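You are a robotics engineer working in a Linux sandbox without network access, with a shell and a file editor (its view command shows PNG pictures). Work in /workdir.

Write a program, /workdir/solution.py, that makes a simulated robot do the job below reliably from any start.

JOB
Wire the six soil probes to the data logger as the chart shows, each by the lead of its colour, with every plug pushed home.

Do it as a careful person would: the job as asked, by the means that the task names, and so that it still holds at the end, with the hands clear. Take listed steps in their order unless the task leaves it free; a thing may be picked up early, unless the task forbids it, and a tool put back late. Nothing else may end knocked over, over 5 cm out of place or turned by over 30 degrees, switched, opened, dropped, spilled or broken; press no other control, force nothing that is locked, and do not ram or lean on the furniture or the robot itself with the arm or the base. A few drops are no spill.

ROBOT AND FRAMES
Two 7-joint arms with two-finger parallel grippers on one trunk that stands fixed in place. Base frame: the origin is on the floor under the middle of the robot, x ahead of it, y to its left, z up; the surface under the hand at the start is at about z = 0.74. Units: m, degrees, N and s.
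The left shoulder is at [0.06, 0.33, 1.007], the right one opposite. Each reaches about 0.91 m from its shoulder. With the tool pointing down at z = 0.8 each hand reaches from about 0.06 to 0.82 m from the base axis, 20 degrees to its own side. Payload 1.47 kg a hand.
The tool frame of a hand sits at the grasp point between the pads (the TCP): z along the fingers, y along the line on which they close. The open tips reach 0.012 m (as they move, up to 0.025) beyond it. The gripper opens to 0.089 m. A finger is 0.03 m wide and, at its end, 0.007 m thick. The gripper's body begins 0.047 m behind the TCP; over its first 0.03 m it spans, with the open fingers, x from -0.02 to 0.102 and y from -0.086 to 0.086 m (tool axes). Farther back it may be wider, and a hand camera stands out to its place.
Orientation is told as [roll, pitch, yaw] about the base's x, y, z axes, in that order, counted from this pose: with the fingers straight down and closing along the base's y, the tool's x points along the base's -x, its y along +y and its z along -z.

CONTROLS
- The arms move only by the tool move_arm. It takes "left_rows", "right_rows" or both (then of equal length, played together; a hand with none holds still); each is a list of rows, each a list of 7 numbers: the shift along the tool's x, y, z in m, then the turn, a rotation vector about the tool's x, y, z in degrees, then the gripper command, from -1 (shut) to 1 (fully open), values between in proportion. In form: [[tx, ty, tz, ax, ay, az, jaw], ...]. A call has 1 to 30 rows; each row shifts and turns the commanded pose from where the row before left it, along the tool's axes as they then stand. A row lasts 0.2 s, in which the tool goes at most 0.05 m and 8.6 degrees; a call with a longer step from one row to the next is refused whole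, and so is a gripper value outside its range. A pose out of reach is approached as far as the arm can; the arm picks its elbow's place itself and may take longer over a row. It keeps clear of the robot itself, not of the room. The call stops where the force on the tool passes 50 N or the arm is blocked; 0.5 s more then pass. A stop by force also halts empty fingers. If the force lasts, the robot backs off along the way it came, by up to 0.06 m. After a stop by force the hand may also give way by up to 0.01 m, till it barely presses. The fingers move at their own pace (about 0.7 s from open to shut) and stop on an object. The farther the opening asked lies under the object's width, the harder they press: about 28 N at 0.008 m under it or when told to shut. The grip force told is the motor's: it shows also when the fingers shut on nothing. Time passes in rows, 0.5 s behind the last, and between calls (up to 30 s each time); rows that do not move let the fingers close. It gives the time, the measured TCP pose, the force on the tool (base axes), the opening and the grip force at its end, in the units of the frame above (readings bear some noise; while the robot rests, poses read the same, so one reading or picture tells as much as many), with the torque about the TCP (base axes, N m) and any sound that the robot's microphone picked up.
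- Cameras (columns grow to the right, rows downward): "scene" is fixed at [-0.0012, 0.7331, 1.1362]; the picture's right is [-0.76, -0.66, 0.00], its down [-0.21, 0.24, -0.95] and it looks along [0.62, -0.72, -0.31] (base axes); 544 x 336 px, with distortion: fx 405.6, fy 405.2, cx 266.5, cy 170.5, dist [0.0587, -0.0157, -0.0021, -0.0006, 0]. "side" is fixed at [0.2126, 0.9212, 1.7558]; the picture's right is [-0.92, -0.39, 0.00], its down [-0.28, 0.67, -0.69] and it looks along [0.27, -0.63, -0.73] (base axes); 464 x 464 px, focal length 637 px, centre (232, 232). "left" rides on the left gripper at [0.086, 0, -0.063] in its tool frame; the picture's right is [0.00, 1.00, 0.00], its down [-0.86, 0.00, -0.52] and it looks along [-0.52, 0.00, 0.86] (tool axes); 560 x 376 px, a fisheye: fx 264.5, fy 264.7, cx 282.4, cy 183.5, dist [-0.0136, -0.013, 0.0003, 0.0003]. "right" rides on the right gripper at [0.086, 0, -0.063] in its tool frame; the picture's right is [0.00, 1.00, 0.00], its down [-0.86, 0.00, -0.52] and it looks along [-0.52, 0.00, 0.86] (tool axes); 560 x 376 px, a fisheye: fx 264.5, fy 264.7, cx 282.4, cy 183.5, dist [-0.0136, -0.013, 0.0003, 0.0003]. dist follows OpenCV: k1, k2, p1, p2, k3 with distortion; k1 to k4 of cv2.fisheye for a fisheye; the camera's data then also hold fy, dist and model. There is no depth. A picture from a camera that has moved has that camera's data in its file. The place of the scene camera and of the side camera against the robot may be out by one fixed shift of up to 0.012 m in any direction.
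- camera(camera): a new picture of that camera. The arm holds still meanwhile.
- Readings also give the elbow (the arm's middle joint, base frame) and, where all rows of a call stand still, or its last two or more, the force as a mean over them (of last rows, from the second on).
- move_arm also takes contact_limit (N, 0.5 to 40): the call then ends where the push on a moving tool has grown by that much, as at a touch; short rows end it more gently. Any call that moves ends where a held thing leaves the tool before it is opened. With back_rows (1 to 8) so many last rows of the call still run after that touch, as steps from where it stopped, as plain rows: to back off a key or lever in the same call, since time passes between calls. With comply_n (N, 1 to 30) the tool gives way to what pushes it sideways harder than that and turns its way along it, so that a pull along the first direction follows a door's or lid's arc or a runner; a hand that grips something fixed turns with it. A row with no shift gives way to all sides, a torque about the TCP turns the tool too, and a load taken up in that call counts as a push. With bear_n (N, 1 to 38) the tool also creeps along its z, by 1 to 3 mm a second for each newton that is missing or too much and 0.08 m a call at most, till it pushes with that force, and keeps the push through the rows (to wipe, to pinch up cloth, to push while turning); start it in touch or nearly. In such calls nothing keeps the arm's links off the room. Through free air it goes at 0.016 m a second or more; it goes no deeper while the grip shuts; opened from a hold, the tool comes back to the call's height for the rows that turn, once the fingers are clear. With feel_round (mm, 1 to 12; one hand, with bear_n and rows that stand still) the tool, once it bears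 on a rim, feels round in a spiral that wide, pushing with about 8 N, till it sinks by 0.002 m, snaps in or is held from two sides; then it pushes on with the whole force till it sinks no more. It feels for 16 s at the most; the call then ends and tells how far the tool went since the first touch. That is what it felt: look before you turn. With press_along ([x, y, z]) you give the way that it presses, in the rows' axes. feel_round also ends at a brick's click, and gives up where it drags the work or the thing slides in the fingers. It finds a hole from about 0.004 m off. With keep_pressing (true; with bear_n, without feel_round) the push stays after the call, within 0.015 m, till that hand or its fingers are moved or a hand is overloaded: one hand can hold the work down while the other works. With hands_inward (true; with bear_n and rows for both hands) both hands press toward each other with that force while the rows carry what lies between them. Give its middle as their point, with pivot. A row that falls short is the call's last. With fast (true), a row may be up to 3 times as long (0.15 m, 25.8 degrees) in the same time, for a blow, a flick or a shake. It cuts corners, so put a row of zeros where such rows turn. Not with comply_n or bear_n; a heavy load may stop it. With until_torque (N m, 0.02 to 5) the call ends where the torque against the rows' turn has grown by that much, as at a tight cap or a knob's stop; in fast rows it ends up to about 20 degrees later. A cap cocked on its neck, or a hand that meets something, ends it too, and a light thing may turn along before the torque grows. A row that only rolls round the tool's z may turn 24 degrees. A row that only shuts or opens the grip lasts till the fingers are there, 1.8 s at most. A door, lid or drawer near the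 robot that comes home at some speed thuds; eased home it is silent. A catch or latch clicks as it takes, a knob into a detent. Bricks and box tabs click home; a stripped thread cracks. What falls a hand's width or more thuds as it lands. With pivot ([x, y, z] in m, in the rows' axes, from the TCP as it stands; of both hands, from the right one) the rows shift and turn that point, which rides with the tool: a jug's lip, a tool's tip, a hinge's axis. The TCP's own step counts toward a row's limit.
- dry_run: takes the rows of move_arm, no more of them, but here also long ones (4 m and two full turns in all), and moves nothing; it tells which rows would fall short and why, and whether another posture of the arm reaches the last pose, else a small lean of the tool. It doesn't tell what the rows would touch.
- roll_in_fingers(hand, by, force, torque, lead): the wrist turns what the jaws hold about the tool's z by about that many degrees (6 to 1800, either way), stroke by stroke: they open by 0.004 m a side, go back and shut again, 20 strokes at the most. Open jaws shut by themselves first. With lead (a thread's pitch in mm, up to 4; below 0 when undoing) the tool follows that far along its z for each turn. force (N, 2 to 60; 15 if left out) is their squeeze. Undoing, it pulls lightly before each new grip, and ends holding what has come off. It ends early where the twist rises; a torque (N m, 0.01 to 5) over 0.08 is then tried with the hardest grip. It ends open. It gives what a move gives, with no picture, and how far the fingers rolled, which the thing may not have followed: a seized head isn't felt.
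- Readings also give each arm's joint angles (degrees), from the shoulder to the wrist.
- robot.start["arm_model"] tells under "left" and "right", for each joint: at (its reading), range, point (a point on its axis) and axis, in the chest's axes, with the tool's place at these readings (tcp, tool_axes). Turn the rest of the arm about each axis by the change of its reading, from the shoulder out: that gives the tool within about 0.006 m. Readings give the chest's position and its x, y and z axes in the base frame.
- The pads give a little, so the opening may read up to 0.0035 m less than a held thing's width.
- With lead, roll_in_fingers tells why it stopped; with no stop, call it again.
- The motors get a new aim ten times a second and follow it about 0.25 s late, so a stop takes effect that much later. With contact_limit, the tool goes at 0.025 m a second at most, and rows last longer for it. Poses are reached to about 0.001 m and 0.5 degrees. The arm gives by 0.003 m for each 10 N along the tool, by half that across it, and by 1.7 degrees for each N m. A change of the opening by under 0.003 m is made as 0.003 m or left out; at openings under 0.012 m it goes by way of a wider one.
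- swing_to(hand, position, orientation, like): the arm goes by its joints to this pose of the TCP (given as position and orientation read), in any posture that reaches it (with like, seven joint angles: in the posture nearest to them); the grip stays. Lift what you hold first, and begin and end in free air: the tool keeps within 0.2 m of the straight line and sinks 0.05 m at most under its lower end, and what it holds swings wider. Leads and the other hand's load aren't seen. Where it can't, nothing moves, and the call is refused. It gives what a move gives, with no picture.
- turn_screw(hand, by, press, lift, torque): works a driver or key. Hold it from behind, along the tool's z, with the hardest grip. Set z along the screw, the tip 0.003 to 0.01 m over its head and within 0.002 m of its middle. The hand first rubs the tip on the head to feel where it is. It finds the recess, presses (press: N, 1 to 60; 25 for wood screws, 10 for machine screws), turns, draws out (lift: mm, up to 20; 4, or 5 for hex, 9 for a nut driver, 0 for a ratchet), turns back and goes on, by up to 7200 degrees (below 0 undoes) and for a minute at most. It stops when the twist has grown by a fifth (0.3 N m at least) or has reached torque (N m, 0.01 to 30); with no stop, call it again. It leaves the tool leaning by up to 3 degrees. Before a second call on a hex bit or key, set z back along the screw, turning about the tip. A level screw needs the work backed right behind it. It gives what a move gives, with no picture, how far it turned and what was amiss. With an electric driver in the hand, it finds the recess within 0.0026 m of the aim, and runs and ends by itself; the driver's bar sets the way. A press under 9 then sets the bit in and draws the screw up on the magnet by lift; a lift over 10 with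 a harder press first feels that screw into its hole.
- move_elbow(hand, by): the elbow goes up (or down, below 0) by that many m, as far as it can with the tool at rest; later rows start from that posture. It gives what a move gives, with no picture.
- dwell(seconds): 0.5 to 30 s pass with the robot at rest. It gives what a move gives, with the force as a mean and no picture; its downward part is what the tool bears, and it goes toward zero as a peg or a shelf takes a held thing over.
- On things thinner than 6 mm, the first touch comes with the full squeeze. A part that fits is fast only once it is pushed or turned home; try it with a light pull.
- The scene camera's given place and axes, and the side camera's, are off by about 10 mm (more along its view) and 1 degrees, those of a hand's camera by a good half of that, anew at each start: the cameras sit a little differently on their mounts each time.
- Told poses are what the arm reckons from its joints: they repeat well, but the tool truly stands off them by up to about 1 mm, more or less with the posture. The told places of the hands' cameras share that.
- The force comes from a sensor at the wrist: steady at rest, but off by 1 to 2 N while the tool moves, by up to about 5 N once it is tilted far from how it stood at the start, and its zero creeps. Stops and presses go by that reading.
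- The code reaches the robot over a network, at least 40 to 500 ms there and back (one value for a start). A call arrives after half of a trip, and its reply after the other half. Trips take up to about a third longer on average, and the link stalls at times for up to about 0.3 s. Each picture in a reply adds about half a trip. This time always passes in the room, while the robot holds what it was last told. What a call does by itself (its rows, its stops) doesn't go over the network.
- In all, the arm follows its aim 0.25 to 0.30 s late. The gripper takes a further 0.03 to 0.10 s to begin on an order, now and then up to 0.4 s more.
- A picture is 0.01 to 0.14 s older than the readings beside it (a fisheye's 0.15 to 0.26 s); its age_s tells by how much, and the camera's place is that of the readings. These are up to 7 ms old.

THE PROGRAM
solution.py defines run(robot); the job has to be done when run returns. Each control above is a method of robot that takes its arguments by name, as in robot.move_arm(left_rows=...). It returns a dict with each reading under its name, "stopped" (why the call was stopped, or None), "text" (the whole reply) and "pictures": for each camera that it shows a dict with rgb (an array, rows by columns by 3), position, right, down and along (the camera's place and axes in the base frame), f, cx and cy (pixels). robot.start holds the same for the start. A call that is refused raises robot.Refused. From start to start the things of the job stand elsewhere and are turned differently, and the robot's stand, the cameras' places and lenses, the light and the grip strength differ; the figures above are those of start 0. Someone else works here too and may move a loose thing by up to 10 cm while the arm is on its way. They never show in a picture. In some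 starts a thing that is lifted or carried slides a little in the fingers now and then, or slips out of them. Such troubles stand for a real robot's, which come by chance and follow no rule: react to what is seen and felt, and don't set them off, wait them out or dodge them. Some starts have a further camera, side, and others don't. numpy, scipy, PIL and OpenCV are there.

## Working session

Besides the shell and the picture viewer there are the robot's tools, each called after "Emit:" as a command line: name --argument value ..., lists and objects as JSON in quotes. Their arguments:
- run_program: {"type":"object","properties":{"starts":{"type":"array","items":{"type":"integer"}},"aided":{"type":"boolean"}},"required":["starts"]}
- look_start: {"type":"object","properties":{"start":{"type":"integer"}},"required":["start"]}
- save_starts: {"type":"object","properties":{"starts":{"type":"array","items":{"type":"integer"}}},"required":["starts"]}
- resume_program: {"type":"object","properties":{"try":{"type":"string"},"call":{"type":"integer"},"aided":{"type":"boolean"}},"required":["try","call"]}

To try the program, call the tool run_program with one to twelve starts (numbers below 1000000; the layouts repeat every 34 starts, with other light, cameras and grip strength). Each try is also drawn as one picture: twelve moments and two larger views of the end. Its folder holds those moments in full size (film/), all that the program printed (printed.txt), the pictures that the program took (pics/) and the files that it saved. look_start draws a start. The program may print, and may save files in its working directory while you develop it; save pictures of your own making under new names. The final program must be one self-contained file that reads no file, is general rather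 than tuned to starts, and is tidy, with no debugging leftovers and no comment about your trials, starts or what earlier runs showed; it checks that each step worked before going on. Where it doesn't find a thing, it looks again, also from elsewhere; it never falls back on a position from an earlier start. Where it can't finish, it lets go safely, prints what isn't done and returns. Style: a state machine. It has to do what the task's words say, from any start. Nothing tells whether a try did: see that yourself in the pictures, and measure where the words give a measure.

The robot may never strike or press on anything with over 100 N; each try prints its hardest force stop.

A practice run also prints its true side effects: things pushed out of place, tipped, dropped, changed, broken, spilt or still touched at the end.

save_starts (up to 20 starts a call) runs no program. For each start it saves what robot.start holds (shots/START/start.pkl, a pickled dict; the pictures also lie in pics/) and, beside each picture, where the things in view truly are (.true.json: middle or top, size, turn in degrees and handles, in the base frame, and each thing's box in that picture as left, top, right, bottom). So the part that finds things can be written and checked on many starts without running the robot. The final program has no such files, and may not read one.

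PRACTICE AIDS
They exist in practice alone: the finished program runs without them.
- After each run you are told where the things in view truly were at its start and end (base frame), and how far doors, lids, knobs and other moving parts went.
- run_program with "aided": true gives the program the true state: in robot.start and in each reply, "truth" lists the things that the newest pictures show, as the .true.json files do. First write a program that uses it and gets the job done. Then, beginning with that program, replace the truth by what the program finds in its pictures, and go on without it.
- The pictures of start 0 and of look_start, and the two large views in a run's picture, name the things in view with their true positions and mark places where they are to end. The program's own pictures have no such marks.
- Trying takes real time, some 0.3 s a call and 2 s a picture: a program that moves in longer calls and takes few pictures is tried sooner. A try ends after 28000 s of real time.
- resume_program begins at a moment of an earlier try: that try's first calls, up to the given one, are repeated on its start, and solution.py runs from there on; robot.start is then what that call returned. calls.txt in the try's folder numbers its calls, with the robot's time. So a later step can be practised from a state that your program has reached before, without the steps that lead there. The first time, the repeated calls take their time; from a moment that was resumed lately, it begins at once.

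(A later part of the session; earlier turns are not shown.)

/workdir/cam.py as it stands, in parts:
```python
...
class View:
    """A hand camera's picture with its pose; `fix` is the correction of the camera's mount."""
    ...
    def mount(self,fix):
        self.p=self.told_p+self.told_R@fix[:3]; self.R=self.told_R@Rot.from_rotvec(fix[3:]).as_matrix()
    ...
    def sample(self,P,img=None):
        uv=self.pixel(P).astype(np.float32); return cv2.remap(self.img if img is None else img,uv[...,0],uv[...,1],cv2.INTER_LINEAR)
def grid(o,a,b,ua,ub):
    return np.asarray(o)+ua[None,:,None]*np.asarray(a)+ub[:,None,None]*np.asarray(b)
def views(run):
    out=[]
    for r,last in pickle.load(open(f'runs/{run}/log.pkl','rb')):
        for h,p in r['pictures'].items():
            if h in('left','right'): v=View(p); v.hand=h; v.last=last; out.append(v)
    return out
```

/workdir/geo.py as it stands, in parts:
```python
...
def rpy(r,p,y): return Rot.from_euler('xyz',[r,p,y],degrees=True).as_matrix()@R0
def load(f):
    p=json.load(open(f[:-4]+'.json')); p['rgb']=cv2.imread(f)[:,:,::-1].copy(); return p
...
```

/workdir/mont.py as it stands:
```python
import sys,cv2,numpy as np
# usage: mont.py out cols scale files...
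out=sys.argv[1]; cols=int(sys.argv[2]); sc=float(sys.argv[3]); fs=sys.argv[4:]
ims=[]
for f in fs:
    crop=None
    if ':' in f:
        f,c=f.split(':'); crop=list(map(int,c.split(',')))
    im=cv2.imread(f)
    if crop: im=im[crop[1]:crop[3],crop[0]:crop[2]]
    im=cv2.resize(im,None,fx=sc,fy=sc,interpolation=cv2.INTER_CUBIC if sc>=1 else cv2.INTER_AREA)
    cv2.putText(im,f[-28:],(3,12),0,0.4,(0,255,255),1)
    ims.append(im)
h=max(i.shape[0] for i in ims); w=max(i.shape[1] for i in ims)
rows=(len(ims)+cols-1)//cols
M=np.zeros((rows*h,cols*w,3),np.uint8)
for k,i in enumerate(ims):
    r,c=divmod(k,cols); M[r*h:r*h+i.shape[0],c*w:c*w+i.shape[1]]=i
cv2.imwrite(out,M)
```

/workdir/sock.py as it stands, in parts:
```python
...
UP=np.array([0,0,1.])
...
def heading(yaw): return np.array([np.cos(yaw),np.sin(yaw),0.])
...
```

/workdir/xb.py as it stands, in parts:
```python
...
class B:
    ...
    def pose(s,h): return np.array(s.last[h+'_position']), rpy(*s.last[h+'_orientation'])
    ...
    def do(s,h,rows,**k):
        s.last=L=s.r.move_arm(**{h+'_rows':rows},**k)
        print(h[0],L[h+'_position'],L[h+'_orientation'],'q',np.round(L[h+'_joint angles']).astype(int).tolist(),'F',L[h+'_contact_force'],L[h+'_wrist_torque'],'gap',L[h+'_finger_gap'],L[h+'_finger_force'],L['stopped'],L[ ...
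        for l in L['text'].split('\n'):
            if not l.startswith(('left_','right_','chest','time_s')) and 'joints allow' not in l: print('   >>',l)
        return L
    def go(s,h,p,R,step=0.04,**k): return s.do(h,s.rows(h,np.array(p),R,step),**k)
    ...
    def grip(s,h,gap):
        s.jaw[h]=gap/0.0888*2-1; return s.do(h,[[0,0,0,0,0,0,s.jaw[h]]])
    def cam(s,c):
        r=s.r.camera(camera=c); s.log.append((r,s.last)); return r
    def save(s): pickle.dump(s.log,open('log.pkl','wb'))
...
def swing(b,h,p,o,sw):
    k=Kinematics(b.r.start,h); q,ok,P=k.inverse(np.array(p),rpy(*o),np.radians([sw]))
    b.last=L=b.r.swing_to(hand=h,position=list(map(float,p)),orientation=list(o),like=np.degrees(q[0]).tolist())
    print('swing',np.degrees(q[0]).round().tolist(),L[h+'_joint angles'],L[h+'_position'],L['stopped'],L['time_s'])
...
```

Emit:
run_program --starts '[0]'

```text
start 0: the program ran to its end; ended at 54 s after 42 calls; force stops 0; side effects: loam box is still touched; picture: runs/007_start0/film.png
truly, at the start (base frame, m): probe lead middle [0.404, 0.375, 0.74]; probe plug middle [0.433, 0.2, 0.746], turned -166.0 degrees; probe plug middle [0.465, 0.25, 0.747], turned -176.0 degrees; probe lead middle [0.588, 0.433, 0.742]; probe plug middle [0.529, 0.284, 0.746], turned 105.0 degrees; probe plug middle [0.566, 0.274, 0.746], turned 48.0 degrees; probe lead middle [0.492, 0.281, 0.744]; probe plug middle [0.523, 0.131, 0.746], turned 22.0 degrees; probe plug middle [0.563, 0.129, 0.746], turned 23.0 degrees; probe lead middle [0.423, -0.098, 0.742]; probe plug middle [0.425, 0.063, 0.746], turned 0.0 degrees; probe plug middle [0.463, 0.058, 0.746], turned 165.0 degrees; probe lead middle [0.551, -0.173, 0.743]; probe plug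 middle [0.515, -0.012, 0.746], turned 10.0 degrees; probe plug middle [0.538, -0.018, 0.746], turned 9.0 degrees; probe lead middle [0.58, -0.108, 0.746]
truly, at the end (base frame, m): probe lead middle [0.404, 0.375, 0.74]; probe plug middle [0.433, 0.2, 0.746], turned -166.0 degrees; probe plug middle [0.465, 0.25, 0.747], turned -176.0 degrees; probe lead middle [0.561, 0.429, 0.749]; probe plug middle [0.67, 0.372, 0.785], turned 144.0 degrees; probe plug middle [0.566, 0.274, 0.747], turned -11.0 degrees; probe lead middle [0.493, 0.281, 0.744]; probe plug middle [0.523, 0.131, 0.747], turned 22.0 degrees; probe plug middle [0.563, 0.129, 0.747], turned 23.0 degrees; probe lead middle [0.423, -0.098, 0.742]; probe plug middle [0.425, 0.063, 0.746], turned 0.0 degrees; probe plug middle [0.463, 0.058, 0.746], turned 165.0 degrees; probe lead middle [0.551, -0.173, 0.743]; probe plug middle [0.515, -0.012, 0.746], turned 10.0 degrees; probe plug middle [0.538, -0.018, 0.746], turned 9.0 degrees; probe lead middle [0.58, -0.108, 0.746]
6 push -0.0
l [0.6469, 0.364, 0.8087] [0.3, -0.1, 20.6] q [50, 70, -79, 93, 70, 79, 161] F [0.0, 0.5, -0.4] [-0.08, 0.0, 0.0] gap 0.0127 27.9 None 29.8
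      d -0.0284 push -0.2
l [0.649, 0.3647, 0.8086] [0.3, -0.1, 20.6] q [49, 70, -79, 93, 70, 79, 161] F [0.0, 0.1, -0.1] [-0.02, -0.02, -0.01] gap 0.0127 27.4 None 31.2
      d -0.0261 push -0.0
l [0.6507, 0.3655, 0.8085] [0.3, 0.0, 20.5] q [49, 70, -79, 92, 70, 79, 161] F [-0.5, -1.2, -0.4] [-0.08, 0.07, -0.04] gap 0.0127 27.6 None 32.7
      d -0.0243 push 0.9
l [0.6518, 0.3659, 0.8086] [0.3, 0.1, 20.6] q [48, 71, -79, 92, 70, 79, 161] F [-3.0, -1.5, 0.2] [-0.17, 0.08, -0.04] gap 0.0127 28.0 None 34.6
      d -0.0231 push 3.3
l [0.6543, 0.3673, 0.8084] [-0.2, 0.1, 20.6] q [48, 70, -79, 91, 70, 79, 161] F [-2.1, -1.2, -0.1] [-0.06, 0.03, -0.02] gap 0.0127 28.1 None 36.1
      d -0.0203 push 2.4
l [0.6554, 0.3674, 0.8086] [-0.2, 0.2, 20.6] q [47, 70, -79, 91, 70, 79, 161] F [-4.5, -1.1, 0.3] [-0.01, 0.07, 0.01] gap 0.0127 27.9 None 37.6
      d -0.0192 push 4.6
l [0.6563, 0.3676, 0.8088] [-0.2, 0.4, 20.6] q [47, 70, -78, 90, 70, 80, 161] F [-7.3, -2.4, 1.1] [-0.06, 0.16, 0.0] gap 0.0127 27.8 None 39.5
      d -0.0183 push 7.7
l [0.6572, 0.368, 0.8087] [-0.2, 0.6, 20.6] q [46, 70, -78, 90, 70, 80, 162] F [-10.7, -3.3, 2.7] [-0.03, 0.21, 0.01] gap 0.0127 27.8 None 40.9
      d -0.0173 push 11.2
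l [0.6577, 0.3683, 0.8088] [-0.2, 0.8, 20.6] q [46, 71, -78, 89, 70, 80, 162] F [-13.6, -4.0, 3.6] [-0.1, 0.31, 0.02] gap 0.0127 27.9 None 42.4
      d -0.0167 push 14.1
l [0.6611, 0.3695, 0.8086] [-0.3, 0.2, 20.6] q [46, 72, -79, 89, 71, 80, 161] F [-10.3, -2.8, 1.9] [0.02, 0.0, -0.01] gap 0.0127 27.9 None 44.4
      d -0.0131 push 10.6
l [0.6637, 0.3701, 0.8085] [-0.3, 0.0, 20.7] q [46, 72, -79, 88, 71, 80, 162] F [-9.4, -2.6, 1.7] [0.02, -0.12, 0.05] gap 0.0127 28.0 None 45.8
      d -0.0105 push 9.7
l [0.6647, 0.3703, 0.8085] [-0.3, 0.0, 20.7] q [46, 72, -79, 88, 71, 80, 162] F [-10.3, -3.1, 1.9] [0.03, -0.14, 0.05] gap 0.0127 27.7 None 47.2
      d -0.0095 push 10.7
l [0.6678, 0.3714, 0.8085] [-0.3, -0.1, 20.6] q [45, 72, -79, 87, 71, 80, 162] F [-9.8, -3.2, 2.0] [0.06, -0.22, 0.04] gap 0.0127 28.0 None 49.1
      d -0.0062 push 10.3
l [0.6678, 0.3715, 0.8087] [-0.2, -0.2, 20.6] q [45, 72, -79, 87, 71, 80, 162] F [0.1, 0.0, 0.3] [-0.01, 0.03, 0.0] gap 0.0216 0.1 None 51.3
l [0.6692, 0.3724, 0.8476] [0.1, 0.3, 20.2] q [44, 69, -81, 85, 68, 84, 163] F [-2.3, -1.0, -1.7] [-0.07, 0.09, 0.05] gap 0.0216 0.2 None 53.0
```

```bash
cd /workdir; head -24 runs/007_start0/printed.txt | cut -c1-170; ls runs/007_start0/pics/*.png | tail -13 | xargs -n1 basename | tr '\n' ' '; python3 mont.py v/a.png 4 2.4 $(ls runs/007_start0/pics/*_left.png | tail -10 | sed -n '1,3p;5,6p;8,10p' | sed 's/$/:185,196,385,376/')
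```

```text
r [0.349, -0.2502, 1.0504] [0.0, -0.1, -19.9] q [20, -36, -4, 135, -2, 81, -142] F [0.0, -0.1, -0.2] [0.0, 0.01, -0.01] gap 0.0888 0.3 None 1.9
swing [82.0, 51.0, -93.0, 119.0, 54.0, 75.0, 45.0] [82.5, 48.8, -92.2, 118.9, 52.0, 73.0, 45.6] [0.5295, 0.2839, 0.9006] None 6.7
   swivel [-52.5]
l [0.5295, 0.2842, 0.9006] [0.1, -0.1, -103.0] q [82, 49, -92, 119, 52, 73, 46] F [-0.1, 0.1, 0.0] [-0.01, -0.01, 0.0] gap 0.0216 0.0 None 8.4
l [0.528, 0.2849, 0.7737] [-0.1, 0.0, -103.1] q [74, 55, -74, 123, 65, 60, 40] F [-0.1, 0.6, 0.1] [-0.07, -0.02, 0.01] gap 0.0216 0.1 None 10.1
   swivel [-51.7]
l [0.5296, 0.2851, 0.7689] [-0.1, 0.1, -103.0] q [73, 55, -73, 123, 66, 59, 40] F [-0.5, 0.1, 1.7] [0.0, 0.03, -0.01] gap 0.0216 0.5 stopped in row 6 (left hand): the for
   >> stopped in row 6 (left hand): the force on the tool changed by as much as was asked; the commanded pose now lies on the row's line, as far along as the tool got
l [0.5291, 0.2846, 0.7697] [-0.1, 0.2, -103.1] q [74, 55, -73, 123, 65, 59, 40] F [-0.2, 0.5, 0.3] [-0.07, -0.02, 0.0] gap 0.0216 0.2 None 13.2
l [0.5292, 0.2847, 0.7699] [0.0, 0.2, -103.0] q [74, 55, -73, 123, 65, 59, 40] F [0.1, 0.3, 0.2] [-0.05, 0.0, 0.0] gap 0.0127 28.1 None 14.4
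l [0.5289, 0.2852, 0.8294] [0.0, 0.2, -103.0] q [78, 51, -82, 122, 58, 65, 43] F [0.3, 0.4, -0.4] [-0.05, 0.04, 0.0] gap 0.0127 28.6 None 16.1
   swivel [-51.5]
l [0.6076, 0.3501, 0.8085] [-0.4, 0.0, 20.2] q [58, 69, -82, 104, 72, 78, 158] F [0.1, 0.5, -0.1] [-0.07, 0.02, 0.0] gap 0.0127 27.8 None 20.2
   swivel [-68.2]
l [0.6349, 0.3622, 0.8085] [0.3, 0.0, 20.6] q [52, 70, -80, 96, 71, 78, 160] F [0.3, 0.1, -0.3] [0.01, 0.04, 0.0] gap 0.0127 28.0 None 23.2
l [0.644, 0.3627, 0.8088] [0.4, -0.1, 20.6] q [50, 70, -80, 94, 70, 79, 160] F [0.1, 0.4, -0.4] [-0.05, 0.02, 0.0] gap 0.0127 28.1 None 26.4
l [0.6459, 0.3632, 0.8087] [0.3, -0.1, 20.6] q [50, 70, -79, 94, 70, 79, 161] F [-0.1, 0.3, -0.1] [-0.04, -0.01, 0.0] gap 0.0127 27.4 None 27.9
      d -0.0296 push -0.0
l [0.6469, 0.364, 0.8087] [0.3, -0.1, 20.6] q [50, 70, -79, 93, 70, 79, 161] F [0.0, 0.5, -0.4] [-0.08, 0.0, 0.0] gap 0.0127 27.9 None 29.8
      d -0.0284 push -0.2
l [0.649, 0.3647, 0.8086] [0.3, -0.1, 20.6] q [49, 70, -79, 93, 70, 79, 161] F [0.0, 0.1, -0.1] [-0.02, -0.02, -0.01] gap 0.0127 27.4 None 31.2
      d -0.0261 push -0.0
l [0.6507, 0.3655, 0.8085] [0.3, 0.0, 20.5] q [49, 70, -79, 92, 70, 79, 161] F [-0.5, -1.2, -0.4] [-0.08, 0.07, -0.04] gap 0.0127 27.6 None 32.7
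      d -0.0243 push 0.9
010_left.png 015_left.png 018_left.png 019_scene.png 022_left.png 027_left.png 032_left.png 036_left.png 041_left.png 044_left.png 046_left.png 048_left.png 049_scene.png 
```

View /workdir/v/a.png

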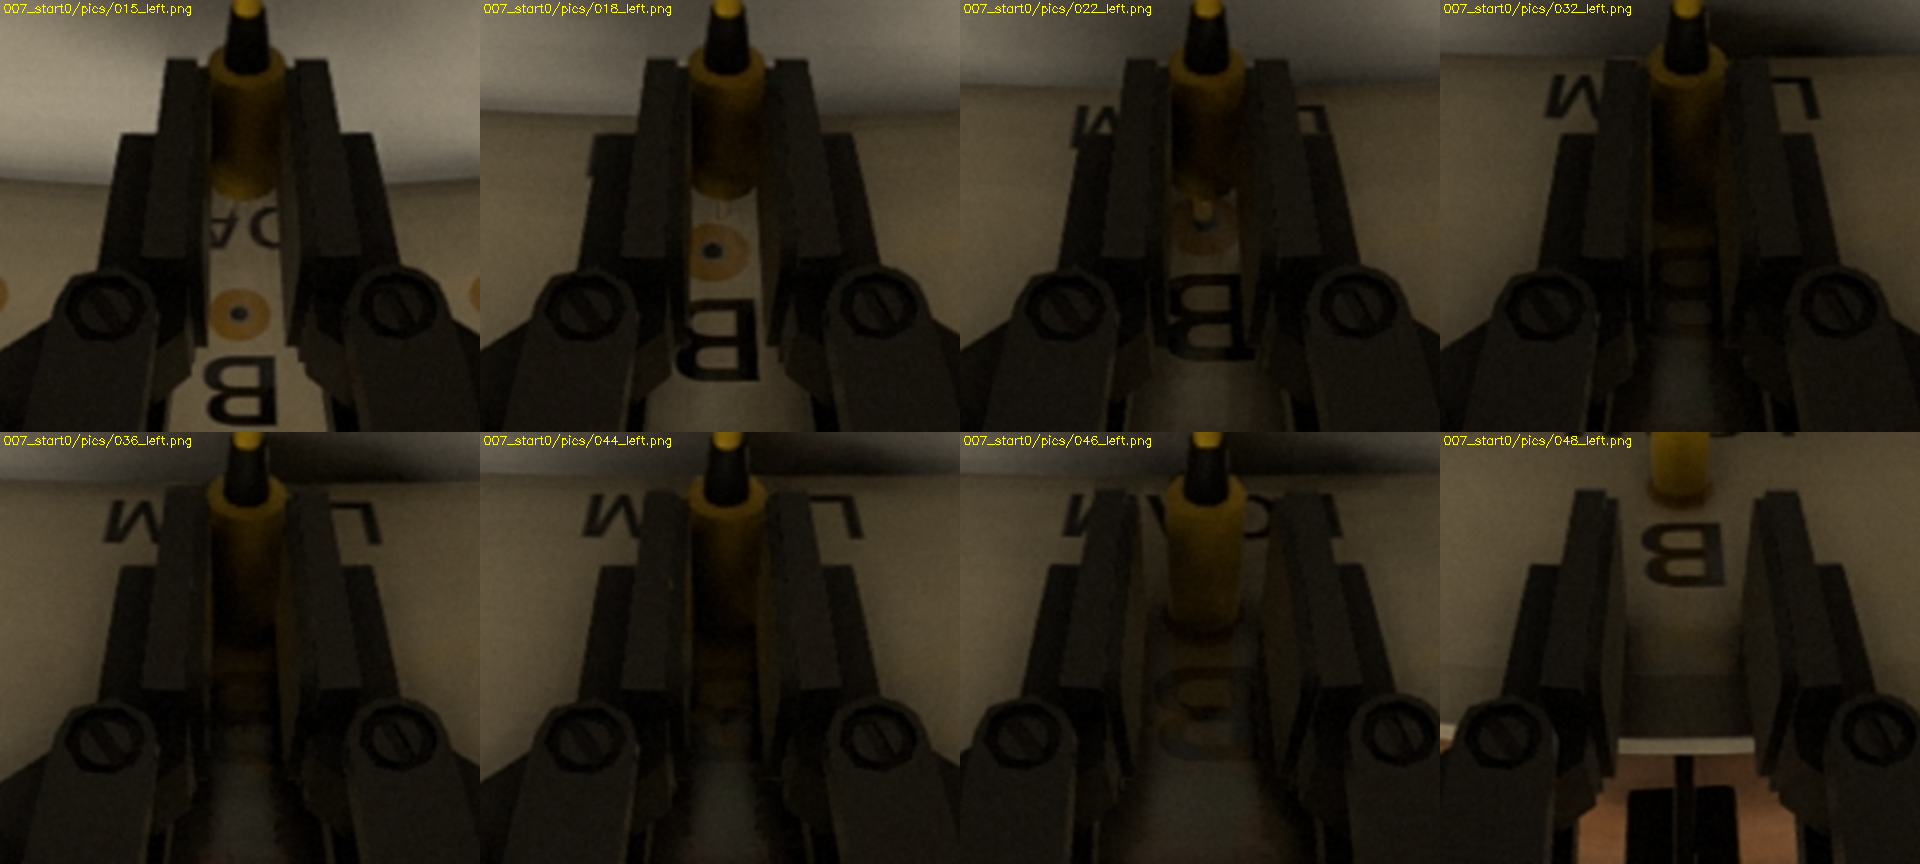

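```bash
cd /workdir; grep -c ">>" runs/007_start0/printed.txt; cat > t7.py <<'E'
from sock import *
x=pickle.load(open('runs/006_start0/x.pkl','rb')); V=views('006_start0')
for v in V: v.mount(x[:6] if v.hand=='left' else x[6:12])
ims=[]
for i,c,yaw in ((7,(0.529,0.284),-103),(6,(0.529,0.284),-103),(5,(0.515,-0.012),100),(11,(0.523,0.131),-68)):
    v=V[i]; a=np.radians(yaw)
    im=v.sample(grid([*c,0.7465],heading(a),heading(a-np.pi/2),np.arange(-.04,.04,.0001),np.arange(-.012,.012,.0001))).astype(np.uint8)
    for k in range(0,800,50): im[-12:,k]=255
    im[:,400]=255; im[120,::6]=255
    ims.append(im)
cv2.imwrite('v/a.png',np.vstack([np.hstack(ims[:2]),np.hstack(ims[2:])])[:,:,::-1])
E
python3 t7.py
cat > solution.py <<'E'
import sys; sys.path.insert(0,'/workdir')
from xb import *
def one(b,h,c,yaw,S,syaw,off):
    d=np.array([np.cos(np.radians(yaw)),np.sin(np.radians(yaw)),0]); c=np.array([*c,0])-0.006*d
    swing(b,h,c+[0,0,0.86],[0,0,yaw],-55)
    b.grip(h,0.022)
    b.go(h,c+[0,0,.775],rpy(0,0,yaw))
    b.go(h,c+[0,0,.745],rpy(0,0,yaw),step=0.002,contact_limit=6)
    p,R=b.pose(h)
    b.go(h,p+[0,0,0.001],R)
    b.grip(h,0.0); b.cam(h)
    p,R=b.pose(h); dz=p[2]-0.7465
    b.go(h,p+[0,0,0.06],R)
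    a=np.array([np.cos(syaw),np.sin(syaw),0]); R=rpy(0,0,np.degrees(syaw)); S=np.array([*S,0.785+dz])+off*np.array([-a[1],a[0],0])
    b.go(h,S-0.07*a,R); b.r.dwell(seconds=.5); b.cam(h)
    b.go(h,S-0.05*a,R); b.r.dwell(seconds=.5); b.cam(h)
    b.go(h,S-0.038*a,R)
    out=[]
    for i in range(14):
        b.last=L=b.r.move_arm(**{h+'_rows':[[-0.0018,0,0,0,0,0,-1]]+[[0,0,0,0,0,0,-1]]*2}); F=np.array(L[h+'_contact_force']); out.append((round(float((b.pose(h)[0]-S)@a)*1000,1),round(float(-F@a),1)))
        out+=[l for l in L['text'].split('\n') if not l.startswith(('left_','right_','chest','time_s')) and 'joints allow' not in l]
        if -F@a>25: break
    print('PUSH',out)
    b.cam(h)
    b.grip(h,0.022); b.cam(h)
    b.go(h,b.pose(h)[0]+[0,0,0.01]-0.05*a,R); b.go(h,b.pose(h)[0]+[0,0,0.06],R); b.cam(h); b.cam('scene')
def run(robot):
    b=B(robot); h='left'
    b.go('right',[0.35,-0.25,1.05],rpy(0,0,-20))
    one(b,h,(0.529,0.284),-103,(0.6731,0.3749),.3558,0.001)
    one(b,h,(0.5665,0.274),-101,(0.6983+.1125*.0177,0.0987+.1125),-.0177,0.001)
    b.save()
E
```

```text
1
```

Emit:
run_program --starts '[0]'

```text
start 0: the program ran to its end; ended at 100 s after 73 calls; force stops 0; side effects: none; picture: runs/008_start0/film.png
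truly, at the start (base frame, m): probe lead middle [0.404, 0.375, 0.74]; probe plug middle [0.433, 0.2, 0.746], turned -166.0 degrees; probe plug middle [0.465, 0.25, 0.747], turned -176.0 degrees; probe lead middle [0.588, 0.433, 0.742]; probe plug middle [0.529, 0.284, 0.746], turned 105.0 degrees; probe plug middle [0.566, 0.274, 0.746], turned 48.0 degrees; probe lead middle [0.492, 0.281, 0.744]; probe plug middle [0.523, 0.131, 0.746], turned 22.0 degrees; probe plug middle [0.563, 0.129, 0.746], turned 23.0 degrees; probe lead middle [0.423, -0.098, 0.742]; probe plug middle [0.425, 0.063, 0.746], turned 0.0 degrees; probe plug middle [0.463, 0.058, 0.746], turned 165.0 degrees; probe lead middle [0.551, -0.173, 0.743]; probe plug middle [0.515, -0.012, 0.746], turned 10.0 degrees; probe plug middle [0.538, -0.018, 0.746], turned 9.0 degrees; probe lead middle [0.58, -0.108, 0.746]
truly, at the end (base frame, m): probe lead middle [0.403, 0.374, 0.74]; probe plug middle [0.433, 0.201, 0.747], turned -165.0 degrees; probe plug middle [0.467, 0.248, 0.747], turned -176.0 degrees; probe lead middle [0.533, 0.279, 0.763]; probe plug middle [0.664, 0.371, 0.785], turned -71.0 degrees; probe plug middle [0.69, 0.211, 0.785], turned -103.0 degrees; probe lead middle [0.494, 0.28, 0.744]; probe plug middle [0.524, 0.127, 0.747], turned 21.0 degrees; probe plug middle [0.563, 0.129, 0.747], turned 23.0 degrees; probe lead middle [0.423, -0.098, 0.742]; probe plug middle [0.425, 0.063, 0.746], turned 0.0 degrees; probe plug middle [0.463, 0.058, 0.746], turned 165.0 degrees; probe lead middle [0.551, -0.173, 0.743]; probe plug middle [0.515, -0.012, 0.746], turned 10.0 degrees; probe plug middle [0.538, -0.018, 0.746], turned 9.0 degrees; probe lead middle [0.58, -0.108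, 0.746]
 0.875] [0.1, -0.1, 20.4] q [57, 64, -87, 100, 65, 83, 160] F [0.4, -0.2, 0.1] [0.01, 0.06, 0.0] gap 0.0224 0.0 None 51.3
swing [73.0, 54.0, -83.0, 112.0, 57.0, 72.0, 47.0] [72.3, 50.8, -81.3, 112.7, 55.1, 69.3, 48.4] [0.5675, 0.2799, 0.8605] None 55.4
l [0.5677, 0.2801, 0.8604] [0.2, 0.0, -100.8] q [72, 51, -81, 113, 55, 69, 48] F [0.3, 0.4, 0.3] [-0.05, 0.05, 0.0] gap 0.0224 0.1 None 56.4
l [0.5673, 0.2798, 0.7743] [-0.2, -0.1, -101.3] q [67, 56, -71, 114, 64, 62, 44] F [0.5, 0.6, -0.2] [-0.07, 0.07, 0.0] gap 0.0224 0.0 None 57.9
l [0.5679, 0.2802, 0.7654] [-0.1, -0.1, -101.2] q [66, 57, -70, 114, 64, 61, 44] F [0.3, 0.7, 0.6] [-0.05, 0.06, 0.01] gap 0.0224 0.1 stopped in row 8 (left hand): the force on the tool changed by as much as was asked; the commanded pose now lies on the row's line, as far along as the tool got 60.2
   >> stopped in row 8 (left hand): the force on the tool changed by as much as was asked; the commanded pose now lies on the row's line, as far along as the tool got
l [0.5667, 0.2793, 0.7663] [-0.1, -0.1, -101.3] q [67, 57, -70, 114, 64, 61, 44] F [0.5, 0.5, -0.1] [-0.08, 0.08, 0.0] gap 0.0224 0.1 None 61.3
l [0.5668, 0.2794, 0.7664] [-0.1, -0.1, -101.3] q [67, 57, -70, 114, 64, 61, 44] F [0.4, 0.2, -0.3] [-0.04, 0.06, 0.0] gap 0.0127 28.1 None 62.5
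l [0.5671, 0.2797, 0.8264] [-0.1, -0.1, -101.2] q [70, 53, -77, 114, 58, 66, 47] F [0.6, 0.1, -0.7] [-0.01, 0.11, 0.01] gap 0.0127 28.1 None 64.2
l [0.6303, 0.2136, 0.8039] [0.1, 0.3, -0.9] q [65, 69, -78, 95, 69, 77, 154] F [0.3, 0.0, -0.2] [0.01, 0.04, -0.01] gap 0.0127 27.9 None 67.7
l [0.6501, 0.2124, 0.8045] [0.0, -0.4, -1.1] q [61, 70, -77, 90, 69, 77, 155] F [0.6, 0.1, -0.5] [-0.02, 0.09, -0.01] gap 0.0127 28.3 None 70.5
l [0.6625, 0.213, 0.8055] [0.0, 0.3, -1.1] q [58, 70, -76, 86, 68, 78, 156] F [0.4, -0.3, -0.3] [0.04, 0.07, -0.01] gap 0.0127 27.4 None 73.3
PUSH [(-36.1, -0.7), (-33.9, -0.4), (-32.0, -1.0), (-30.8, 0.3), (-30.7, 6.1), (-30.6, 12.2), (-25.8, 2.8), (-24.8, 4.5), (-22.0, 2.0), (-21.5, 4.5), (-20.8, 7.3), (-19.7, 11.8), (-17.6, 11.8), (-15.3, 7.5)]
l [0.685, 0.2115, 0.8051] [-0.2, 0.6, -1.3] q [53, 71, -74, 78, 68, 80, 159] F [0.3, 0.2, -0.1] [-0.02, 0.05, -0.01] gap 0.0224 0.1 None 96.0
l [0.6377, 0.2132, 0.815] [0.2, -0.6, -0.5] q [64, 67, -77, 94, 67, 76, 155] F [0.6, 0.4, 0.3] [-0.05, 0.09, -0.01] gap 0.0224 0.1 None 97.9
l [0.638, 0.2132, 0.8747] [0.1, 0.1, -1.2] q [64, 63, -82, 90, 63, 82, 156] F [0.4, 0.5, -0.1] [-0.07, 0.05, -0.01] gap 0.0224 0.0 None 99.1
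```

View /workdir/v/a.png

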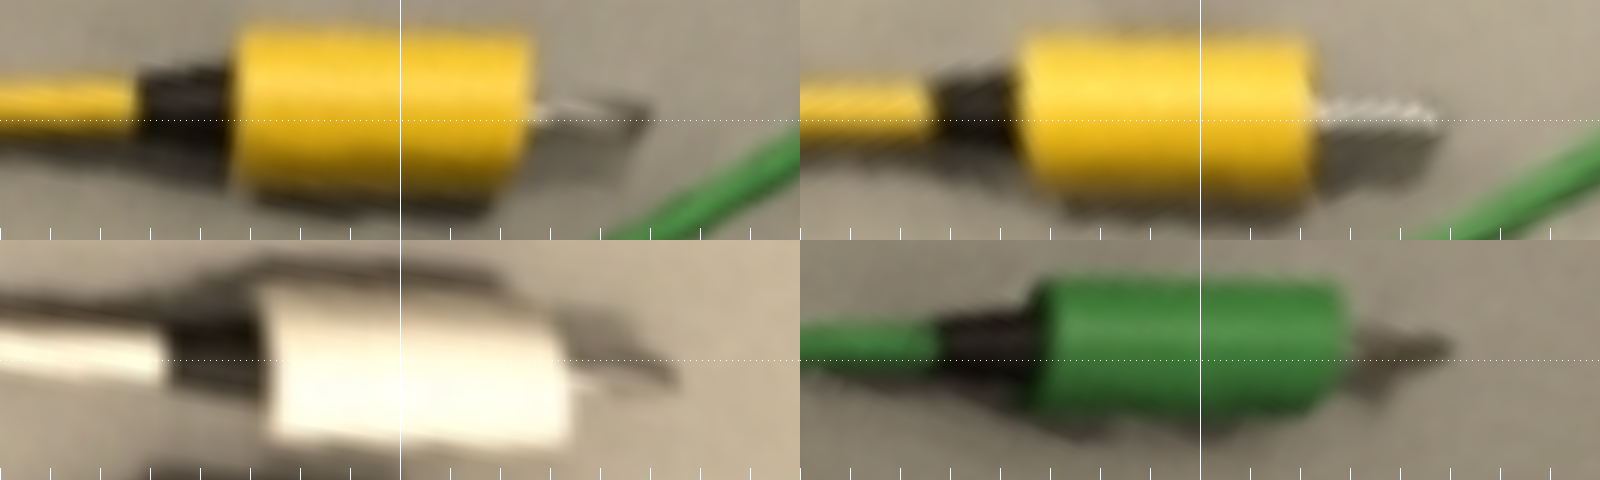

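```bash
cd /workdir; grep PUSH runs/008_start0/printed.txt | head -1; cat > t8.py <<'E'
from sock import *
x=pickle.load(open('runs/006_start0/x.pkl','rb')); V=views('006_start0')
for v in V: v.mount(x[:6] if v.hand=='left' else x[6:12])
def face(v,b,u,w,back=0):
    box=x[12+3*b:15+3*b]
    im=v.sample(grid(np.r_[box[:2],0.74]+back*heading(box[2]),heading(box[2]-np.pi/2),UP,np.arange(-u,u,.0005),np.arange(w,-.005,-.0005))).astype(np.uint8)
    for k in range(0,im.shape[1],20): im[:6,k]=(255,0,0)
    for k in range(im.shape[0]-11,0,-20): im[k,:8]=(255,0,0)
    return im
def top(v,b,z):
    box=x[12+3*b:15+3*b]
    im=v.sample(grid(np.r_[box[:2],z],heading(box[2]-np.pi/2),heading(box[2]),np.arange(-.15,.15,.0005),np.arange(.15,-.005,-.0005))).astype(np.uint8)
    for k in range(im.shape[0]-11,0,-20): im[k,:8]=(255,0,0)
    return im
s=pickle.load(open('shots/0/start.pkl','rb')); a=View(s['pictures']['right'],x[6:12])
cv2.imwrite('v/a.png',np.vstack([np.hstack([face(V[0],2,.15,.15),face(V[3],1,.15,.15),face(V[0],2,.15,.15,0.045)]),np.hstack([top(a,2,0.85),top(a,1,0.83),top(V[0],2,0.85)])])[:,:,::-1])
E
python3 t8.py
```

```text
PUSH [(-36.6, -0.5), (-35.5, -0.6), (-33.4, 0.0), (-32.0, 0.1), (-29.9, 1.5), (-29.1, 3.4), (-27.8, 4.7), (-25.0, 2.8), (-24.5, 5.4), (-23.4, 9.1), (-22.7, 11.5), (-21.9, 14.1), (-18.1, 8.2), 'heard: snap', (-16.6, 9.8)]
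```

View /workdir/v/a.png

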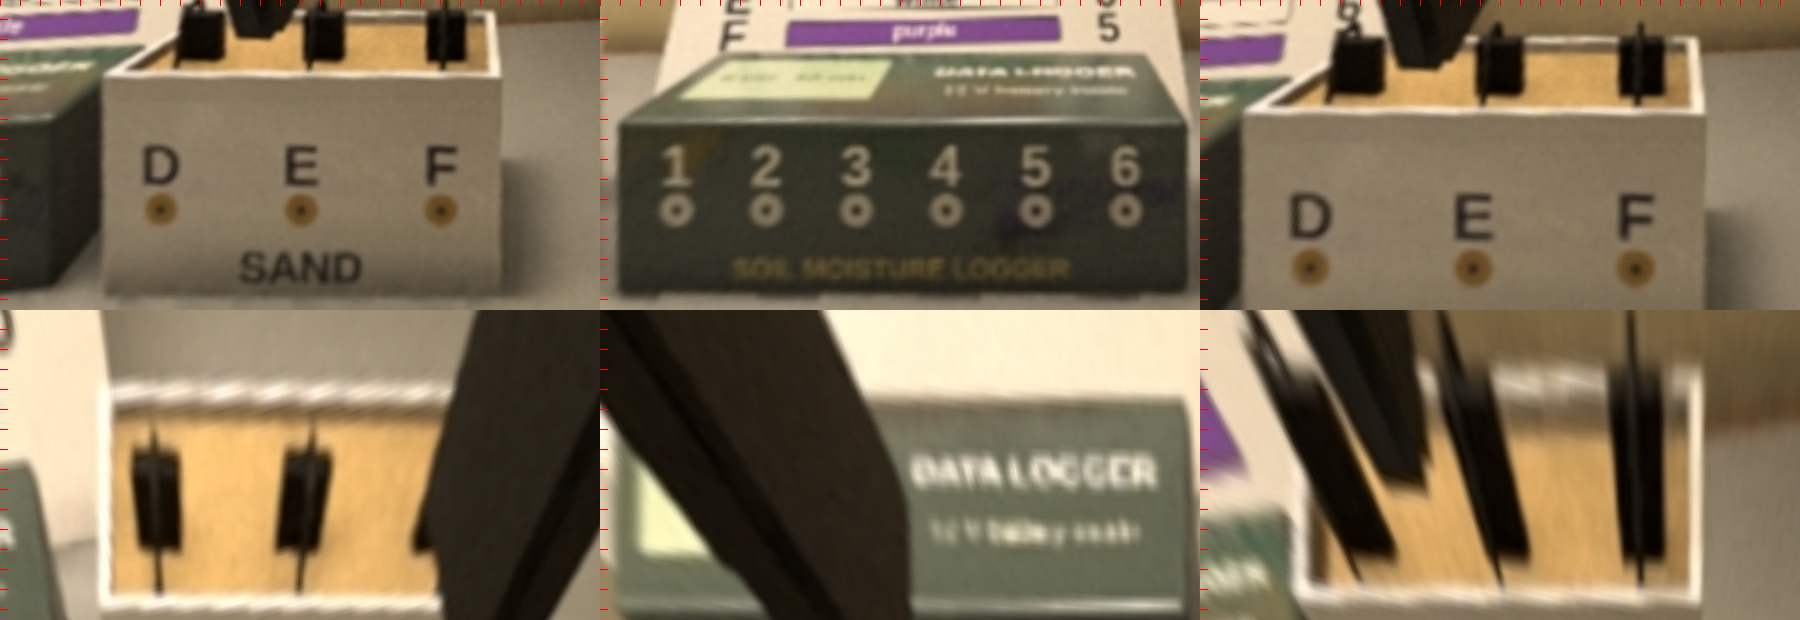

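```bash
cd /workdir
sed -n '55,66p' runs/008_start0/calls.txt | tr '\n' ';'
cat > solution.py <<'E'
import sys; sys.path.insert(0,'/workdir')
from xb import *
def run(robot):
    b=B(robot); h='left'; b.jaw[h]=-1
    print(b.last[h+'_position'],b.last[h+'_contact_force'])
    b.do(h,[[-0.011,0,0,0,0,0,-1]])
    b.do(h,[[0.002,0,0,0,0,0,-1]])
    for i in range(5): b.do(h,[[0.0015,0,0,0,0,0,-1]])
E
```

```text
55 77.7 s move_arm;56 79.2 s move_arm;57 80.7 s move_arm;58 82.1 s move_arm;59 83.6 s move_arm;60 85.2 s move_arm;61 86.7 s move_arm;62 88.2 s move_arm;63 89.6 s move_arm;64 91.1 s move_arm;65 92.5 s move_arm;66 94.0 s move_arm;
```

Emit:
resume_program --try "008_start0" --call 59

```text
start 0: the program ran to its end; ended at 91 s after 7 calls; force stops 0; side effects: yellow lead b is still touched; picture: runs/009_start0/film.png
truly, at the start (base frame, m): probe lead middle [0.404, 0.375, 0.74]; probe plug middle [0.433, 0.2, 0.746], turned -166.0 degrees; probe plug middle [0.465, 0.25, 0.747], turned -176.0 degrees; probe lead middle [0.588, 0.433, 0.742]; probe plug middle [0.529, 0.284, 0.746], turned 105.0 degrees; probe plug middle [0.566, 0.274, 0.746], turned 48.0 degrees; probe lead middle [0.492, 0.281, 0.744]; probe plug middle [0.523, 0.131, 0.746], turned 22.0 degrees; probe plug middle [0.563, 0.129, 0.746], turned 23.0 degrees; probe lead middle [0.423, -0.098, 0.742]; probe plug middle [0.425, 0.063, 0.746], turned 0.0 degrees; probe plug middle [0.463, 0.058, 0.746], turned 165.0 degrees; probe lead middle [0.551, -0.173, 0.743]; probe plug middle [0.515, -0.012, 0.746], turned 10.0 degrees; probe plug middle [0.538, -0.018, 0.746], turned 9.0 degrees; probe lead middle [0.58, -0.108, 0.746]
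truly, at the end (base frame, m): probe lead middle [0.402, 0.374, 0.739]; probe plug middle [0.432, 0.202, 0.747], turned -163.0 degrees; probe plug middle [0.466, 0.249, 0.747], turned -176.0 degrees; probe lead middle [0.528, 0.28, 0.763]; probe plug middle [0.664, 0.371, 0.785], turned -71.0 degrees; probe plug middle [0.681, 0.211, 0.785], turned -116.0 degrees; probe lead middle [0.493, 0.28, 0.744]; probe plug middle [0.523, 0.128, 0.747], turned 21.0 degrees; probe plug middle [0.563, 0.129, 0.747], turned 23.0 degrees; probe lead middle [0.423, -0.098, 0.742]; probe plug middle [0.425, 0.063, 0.746], turned 0.0 degrees; probe plug middle [0.463, 0.058, 0.746], turned 165.0 degrees; probe lead middle [0.551, -0.173, 0.743]; probe plug middle [0.515, -0.012, 0.746], turned 10.0 degrees; probe plug middle [0.538, -0.018, 0.746], turned 9.0 degrees; probe lead middle [0.58, -0.108, 0.746]
[0.6745, 0.2113, 0.8049] [-2.8, -1.7, -0.2]
l [0.6824, 0.2116, 0.805] [-0.2, 0.8, -1.3] q [53, 71, -74, 78, 68, 80, 158] F [-12.1, -1.5, 3.6] [-0.08, 0.21, -0.07] gap 0.0127 27.7 None 84.8
l [0.6823, 0.2115, 0.8049] [-0.2, 0.6, -1.2] q [53, 71, -74, 79, 68, 80, 158] F [-5.4, -2.3, 0.9] [-0.07, 0.19, -0.1] gap 0.0127 27.7 None 85.9
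l [0.6823, 0.2114, 0.8048] [-0.1, 0.4, -1.1] q [54, 71, -74, 79, 68, 79, 158] F [-2.3, -2.1, 0.8] [-0.09, 0.17, -0.09] gap 0.0127 28.0 None 86.9
l [0.6815, 0.2114, 0.8048] [0.0, 0.3, -1.1] q [54, 72, -76, 79, 69, 80, 158] F [0.8, -2.3, -1.6] [-0.03, 0.1, -0.08] gap 0.0127 28.0 None 88.0
l [0.6803, 0.2113, 0.8047] [0.0, 0.3, -1.1] q [55, 72, -76, 80, 69, 80, 158] F [2.5, -2.4, -2.3] [-0.07, 0.18, -0.09] gap 0.0127 28.1 None 89.0
l [0.6792, 0.2116, 0.8049] [0.0, 0.2, -1.0] q [55, 72, -76, 80, 69, 80, 158] F [3.2, -2.5, -2.3] [-0.08, 0.2, -0.09] gap 0.0127 28.4 None 90.1
l [0.6764, 0.2113, 0.8046] [0.0, 0.4, -1.0] q [55, 72, -76, 81, 69, 80, 158] F [-0.5, -2.7, -1.3] [-0.07, 0.16, -0.09] gap 0.0127 27.8 None 91.2
```

```bash
cd /workdir; cat > solution.py <<'E'
import sys; sys.path.insert(0,'/workdir')
from xb import *
def run(robot):
    robot.start['arm_model']=pickle.load(open('/workdir/shots/0/start.pkl','rb'))['arm_model']
    b=B(robot); h='left'; b.jaw[h]=-1; b.jaw['right']=-1
    b.grip('right',0)
    b.go('right',[0.60,-0.05,0.95],rpy(0,-25,0))
    b.go('right',[0.715,0.02,0.88],rpy(0,-25,0))
    b.go('right',[0.715,0.02,0.83],rpy(0,-25,0),step=0.002,contact_limit=5)
    p,R=b.pose('right'); b.go('right',p-[0,0,0.005],R); b.cam('scene')
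    out=[]
    for i in range(14):
        b.last=L=b.r.move_arm(**{h+'_rows':[[-0.001,0,0,0,0,0,-1]]+[[0,0,0,0,0,0,-1]]*2}); F=np.array(L[h+'_contact_force']); out.append((round(float(b.pose(h)[0][0])*1000,1),round(float(-F[0]),1)))
        out+=[l for l in L['text'].split('\n') if l.startswith('heard')]
        if -F[0]>25: break
    print(out,L['right_contact_force']); out=[]
    for i in range(14):
        b.last=L=b.r.move_arm(**{h+'_rows':[[0.001,0,0,0,0,0,-1]]+[[0,0,0,0,0,0,-1]]*2}); F=np.array(L[h+'_contact_force']); out.append((round(float(b.pose(h)[0][0])*1000,1),round(float(-F[0]),1)))
        out+=[l for l in L['text'].split('\n') if l.startswith('heard')]
    print(out)
E
```

```text
(no output)
```

Emit:
resume_program --try "008_start0" --call 59

```text
start 0: the program ran to its end; ended at 136 s after 34 calls; force stops 0; side effects: logger is still touched; yellow lead b is still touched; picture: runs/010_start0/film.png
truly, at the start (base frame, m): probe lead middle [0.404, 0.375, 0.74]; probe plug middle [0.433, 0.2, 0.746], turned -166.0 degrees; probe plug middle [0.465, 0.25, 0.747], turned -176.0 degrees; probe lead middle [0.588, 0.433, 0.742]; probe plug middle [0.529, 0.284, 0.746], turned 105.0 degrees; probe plug middle [0.566, 0.274, 0.746], turned 48.0 degrees; probe lead middle [0.492, 0.281, 0.744]; probe plug middle [0.523, 0.131, 0.746], turned 22.0 degrees; probe plug middle [0.563, 0.129, 0.746], turned 23.0 degrees; probe lead middle [0.423, -0.098, 0.742]; probe plug middle [0.425, 0.063, 0.746], turned 0.0 degrees; probe plug middle [0.463, 0.058, 0.746], turned 165.0 degrees; probe lead middle [0.551, -0.173, 0.743]; probe plug middle [0.515, -0.012, 0.746], turned 10.0 degrees; probe plug middle [0.538,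 -0.018, 0.746], turned 9.0 degrees; probe lead middle [0.58, -0.108, 0.746]
truly, at the end (base frame, m): probe lead middle [0.401, 0.374, 0.739]; probe plug middle [0.432, 0.202, 0.747], turned -162.0 degrees; probe plug middle [0.466, 0.248, 0.747], turned -176.0 degrees; probe lead middle [0.527, 0.279, 0.762]; probe plug middle [0.664, 0.371, 0.785], turned -72.0 degrees; probe plug middle [0.679, 0.211, 0.785], turned -120.0 degrees; probe lead middle [0.494, 0.28, 0.744]; probe plug middle [0.524, 0.127, 0.747], turned 21.0 degrees; probe plug middle [0.563, 0.129, 0.747], turned 23.0 degrees; probe lead middle [0.423, -0.098, 0.742]; probe plug middle [0.425, 0.063, 0.746], turned 0.0 degrees; probe plug middle [0.463, 0.058, 0.746], turned 165.0 degrees; probe lead middle [0.551, -0.173, 0.743]; probe plug middle [0.515, -0.012, 0.746], turned 10.0 degrees; probe plug middle [0.538, -0.018, 0.746], turned 9.0 degrees; probe lead middle [0.58, -0.108, 0.746]
r [0.35, -0.2495, 1.05] [0.0, -0.1, -19.9] q [20, -35, -4, 135, -2, 80, -142] F [-0.3, 0.1, -0.1] [-0.01, -0.05, 0.0] gap 0.0 22.4 None 85.4
r [0.5998, -0.0497, 0.949] [-0.1, -24.8, 0.1] q [26, 14, 4, 110, -23, 36, -134] F [-0.4, 0.0, -0.3] [0.0, -0.07, 0.0] gap 0.0 22.6 None 88.3
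r [0.7149, 0.0206, 0.8827] [-0.2, -25.1, 0.1] q [28, 45, 4, 73, -24, 42, -135] F [-0.1, 0.2, 0.5] [-0.01, 0.0, -0.01] gap 0.0 22.8 None 89.9
r [0.7159, 0.0199, 0.8591] [0.0, -25.2, -0.1] q [28, 47, 4, 74, -24, 40, -134] F [-0.2, -0.2, 0.8] [0.05, -0.03, 0.02] gap 0.0 22.2 stopped in row 15 (right hand): the force on the tool changed by as much as was asked; the commanded pose now lies on the row's line, as far along as the tool got 93.7
   >> stopped in row 15 (right hand): the force on the tool changed by as much as was asked; the commanded pose now lies on the row's line, as far along as the tool got
r [0.7162, 0.0201, 0.8591] [0.1, -25.3, -0.2] q [28, 47, 4, 74, -24, 39, -134] F [-2.1, -1.2, 5.5] [-0.02, 0.04, 0.0] gap 0.0 22.0 None 94.8
[(674.7, 3.1), (675.2, 3.5), (675.5, 4.9), (677.2, 2.3), (678.2, 3.2), (678.6, 4.9), (679.3, 6.6), (680.9, 5.9), (681.4, 6.6), (681.8, 6.7), (683.6, 6.8), (683.6, 6.5), (684.8, 6.5), (686.1, 6.7)] [0.1, 0.1, 5.5]
[(686.1, 5.7), (686.0, 1.9), (686.0, -0.2), (685.9, -2.0), (684.6, -2.6), (683.7, -2.8), (682.5, -3.2), (682.0, -3.4), (679.6, 0.2), (678.6, -0.0), (677.4, 0.1), (677.0, -0.5), (675.6, -0.5), (674.5, -0.4)]
```

```bash
cd /workdir; cat > solution.py <<'E'
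import sys; sys.path.insert(0,'/workdir')
from xb import *
def run(robot):
    b=B(robot); h='left'; b.jaw[h]=-1
    b.do(h,[[-0.017,0,0,0,0,0,-1]])
    b.do(h,[[0.002,0,0,0,0,0,-1]])
    for i in range(4): b.do(h,[[0.0015,0,0,0,0,0,-1]])
E
```

```text
(no output)
```

Emit:
resume_program --try "008_start0" --call 59

```text
start 0: the program ran to its end; ended at 90 s after 6 calls; force stops 0; side effects: yellow lead b is still touched; picture: runs/011_start0/film.png
truly, at the start (base frame, m): probe lead middle [0.404, 0.375, 0.74]; probe plug middle [0.433, 0.2, 0.746], turned -166.0 degrees; probe plug middle [0.465, 0.25, 0.747], turned -176.0 degrees; probe lead middle [0.588, 0.433, 0.742]; probe plug middle [0.529, 0.284, 0.746], turned 105.0 degrees; probe plug middle [0.566, 0.274, 0.746], turned 48.0 degrees; probe lead middle [0.492, 0.281, 0.744]; probe plug middle [0.523, 0.131, 0.746], turned 22.0 degrees; probe plug middle [0.563, 0.129, 0.746], turned 23.0 degrees; probe lead middle [0.423, -0.098, 0.742]; probe plug middle [0.425, 0.063, 0.746], turned 0.0 degrees; probe plug middle [0.463, 0.058, 0.746], turned 165.0 degrees; probe lead middle [0.551, -0.173, 0.743]; probe plug middle [0.515, -0.012, 0.746], turned 10.0 degrees; probe plug middle [0.538, -0.018, 0.746], turned 9.0 degrees; probe lead middle [0.58, -0.108, 0.746]
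truly, at the end (base frame, m): probe lead middle [0.403, 0.373, 0.74]; probe plug middle [0.433, 0.201, 0.747], turned -165.0 degrees; probe plug middle [0.468, 0.246, 0.747], turned -176.0 degrees; probe lead middle [0.534, 0.278, 0.762]; probe plug middle [0.664, 0.371, 0.785], turned -71.0 degrees; probe plug middle [0.692, 0.212, 0.785], turned -142.0 degrees; probe lead middle [0.495, 0.279, 0.744]; probe plug middle [0.524, 0.126, 0.747], turned 20.0 degrees; probe plug middle [0.563, 0.129, 0.747], turned 23.0 degrees; probe lead middle [0.423, -0.098, 0.742]; probe plug middle [0.425, 0.063, 0.746], turned 0.0 degrees; probe plug middle [0.463, 0.058, 0.746], turned 165.0 degrees; probe lead middle [0.551, -0.173, 0.743]; probe plug middle [0.515, -0.012, 0.746], turned 10.0 degrees; probe plug middle [0.538, -0.018, 0.746], turned 9.0 degrees; probe lead middle [0.58, -0.108, 0.746]
l [0.6897, 0.2123, 0.8049] [-0.1, 0.7, -1.2] q [52, 72, -74, 76, 68, 80, 159] F [-7.6, -0.3, 1.8] [-0.07, 0.21, -0.05] gap 0.0127 27.7 None 84.8
   >> heard: snap
l [0.6898, 0.2123, 0.8048] [-0.1, 0.4, -1.2] q [52, 72, -74, 76, 68, 80, 159] F [-2.1, -0.8, 0.4] [-0.04, 0.15, -0.06] gap 0.0127 27.7 None 85.9
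l [0.6897, 0.2123, 0.8047] [-0.1, 0.2, -1.2] q [52, 72, -75, 77, 69, 80, 159] F [3.3, -1.1, -2.2] [-0.05, 0.12, -0.06] gap 0.0127 28.0 None 86.9
l [0.6897, 0.2123, 0.8046] [0.0, 0.0, -1.3] q [53, 72, -75, 77, 69, 80, 158] F [7.4, -1.5, -3.3] [0.0, 0.02, -0.06] gap 0.0127 27.8 None 88.0
l [0.6885, 0.2124, 0.8047] [0.0, 0.0, -1.3] q [53, 72, -75, 78, 69, 80, 158] F [8.8, -1.4, -3.7] [-0.05, 0.09, -0.07] gap 0.0127 27.5 None 89.0
l [0.6873, 0.2126, 0.8043] [0.0, 0.0, -1.3] q [53, 72, -75, 78, 69, 80, 158] F [9.0, -1.3, -3.7] [-0.06, 0.12, -0.07] gap 0.0127 28.3 None 90.1
```

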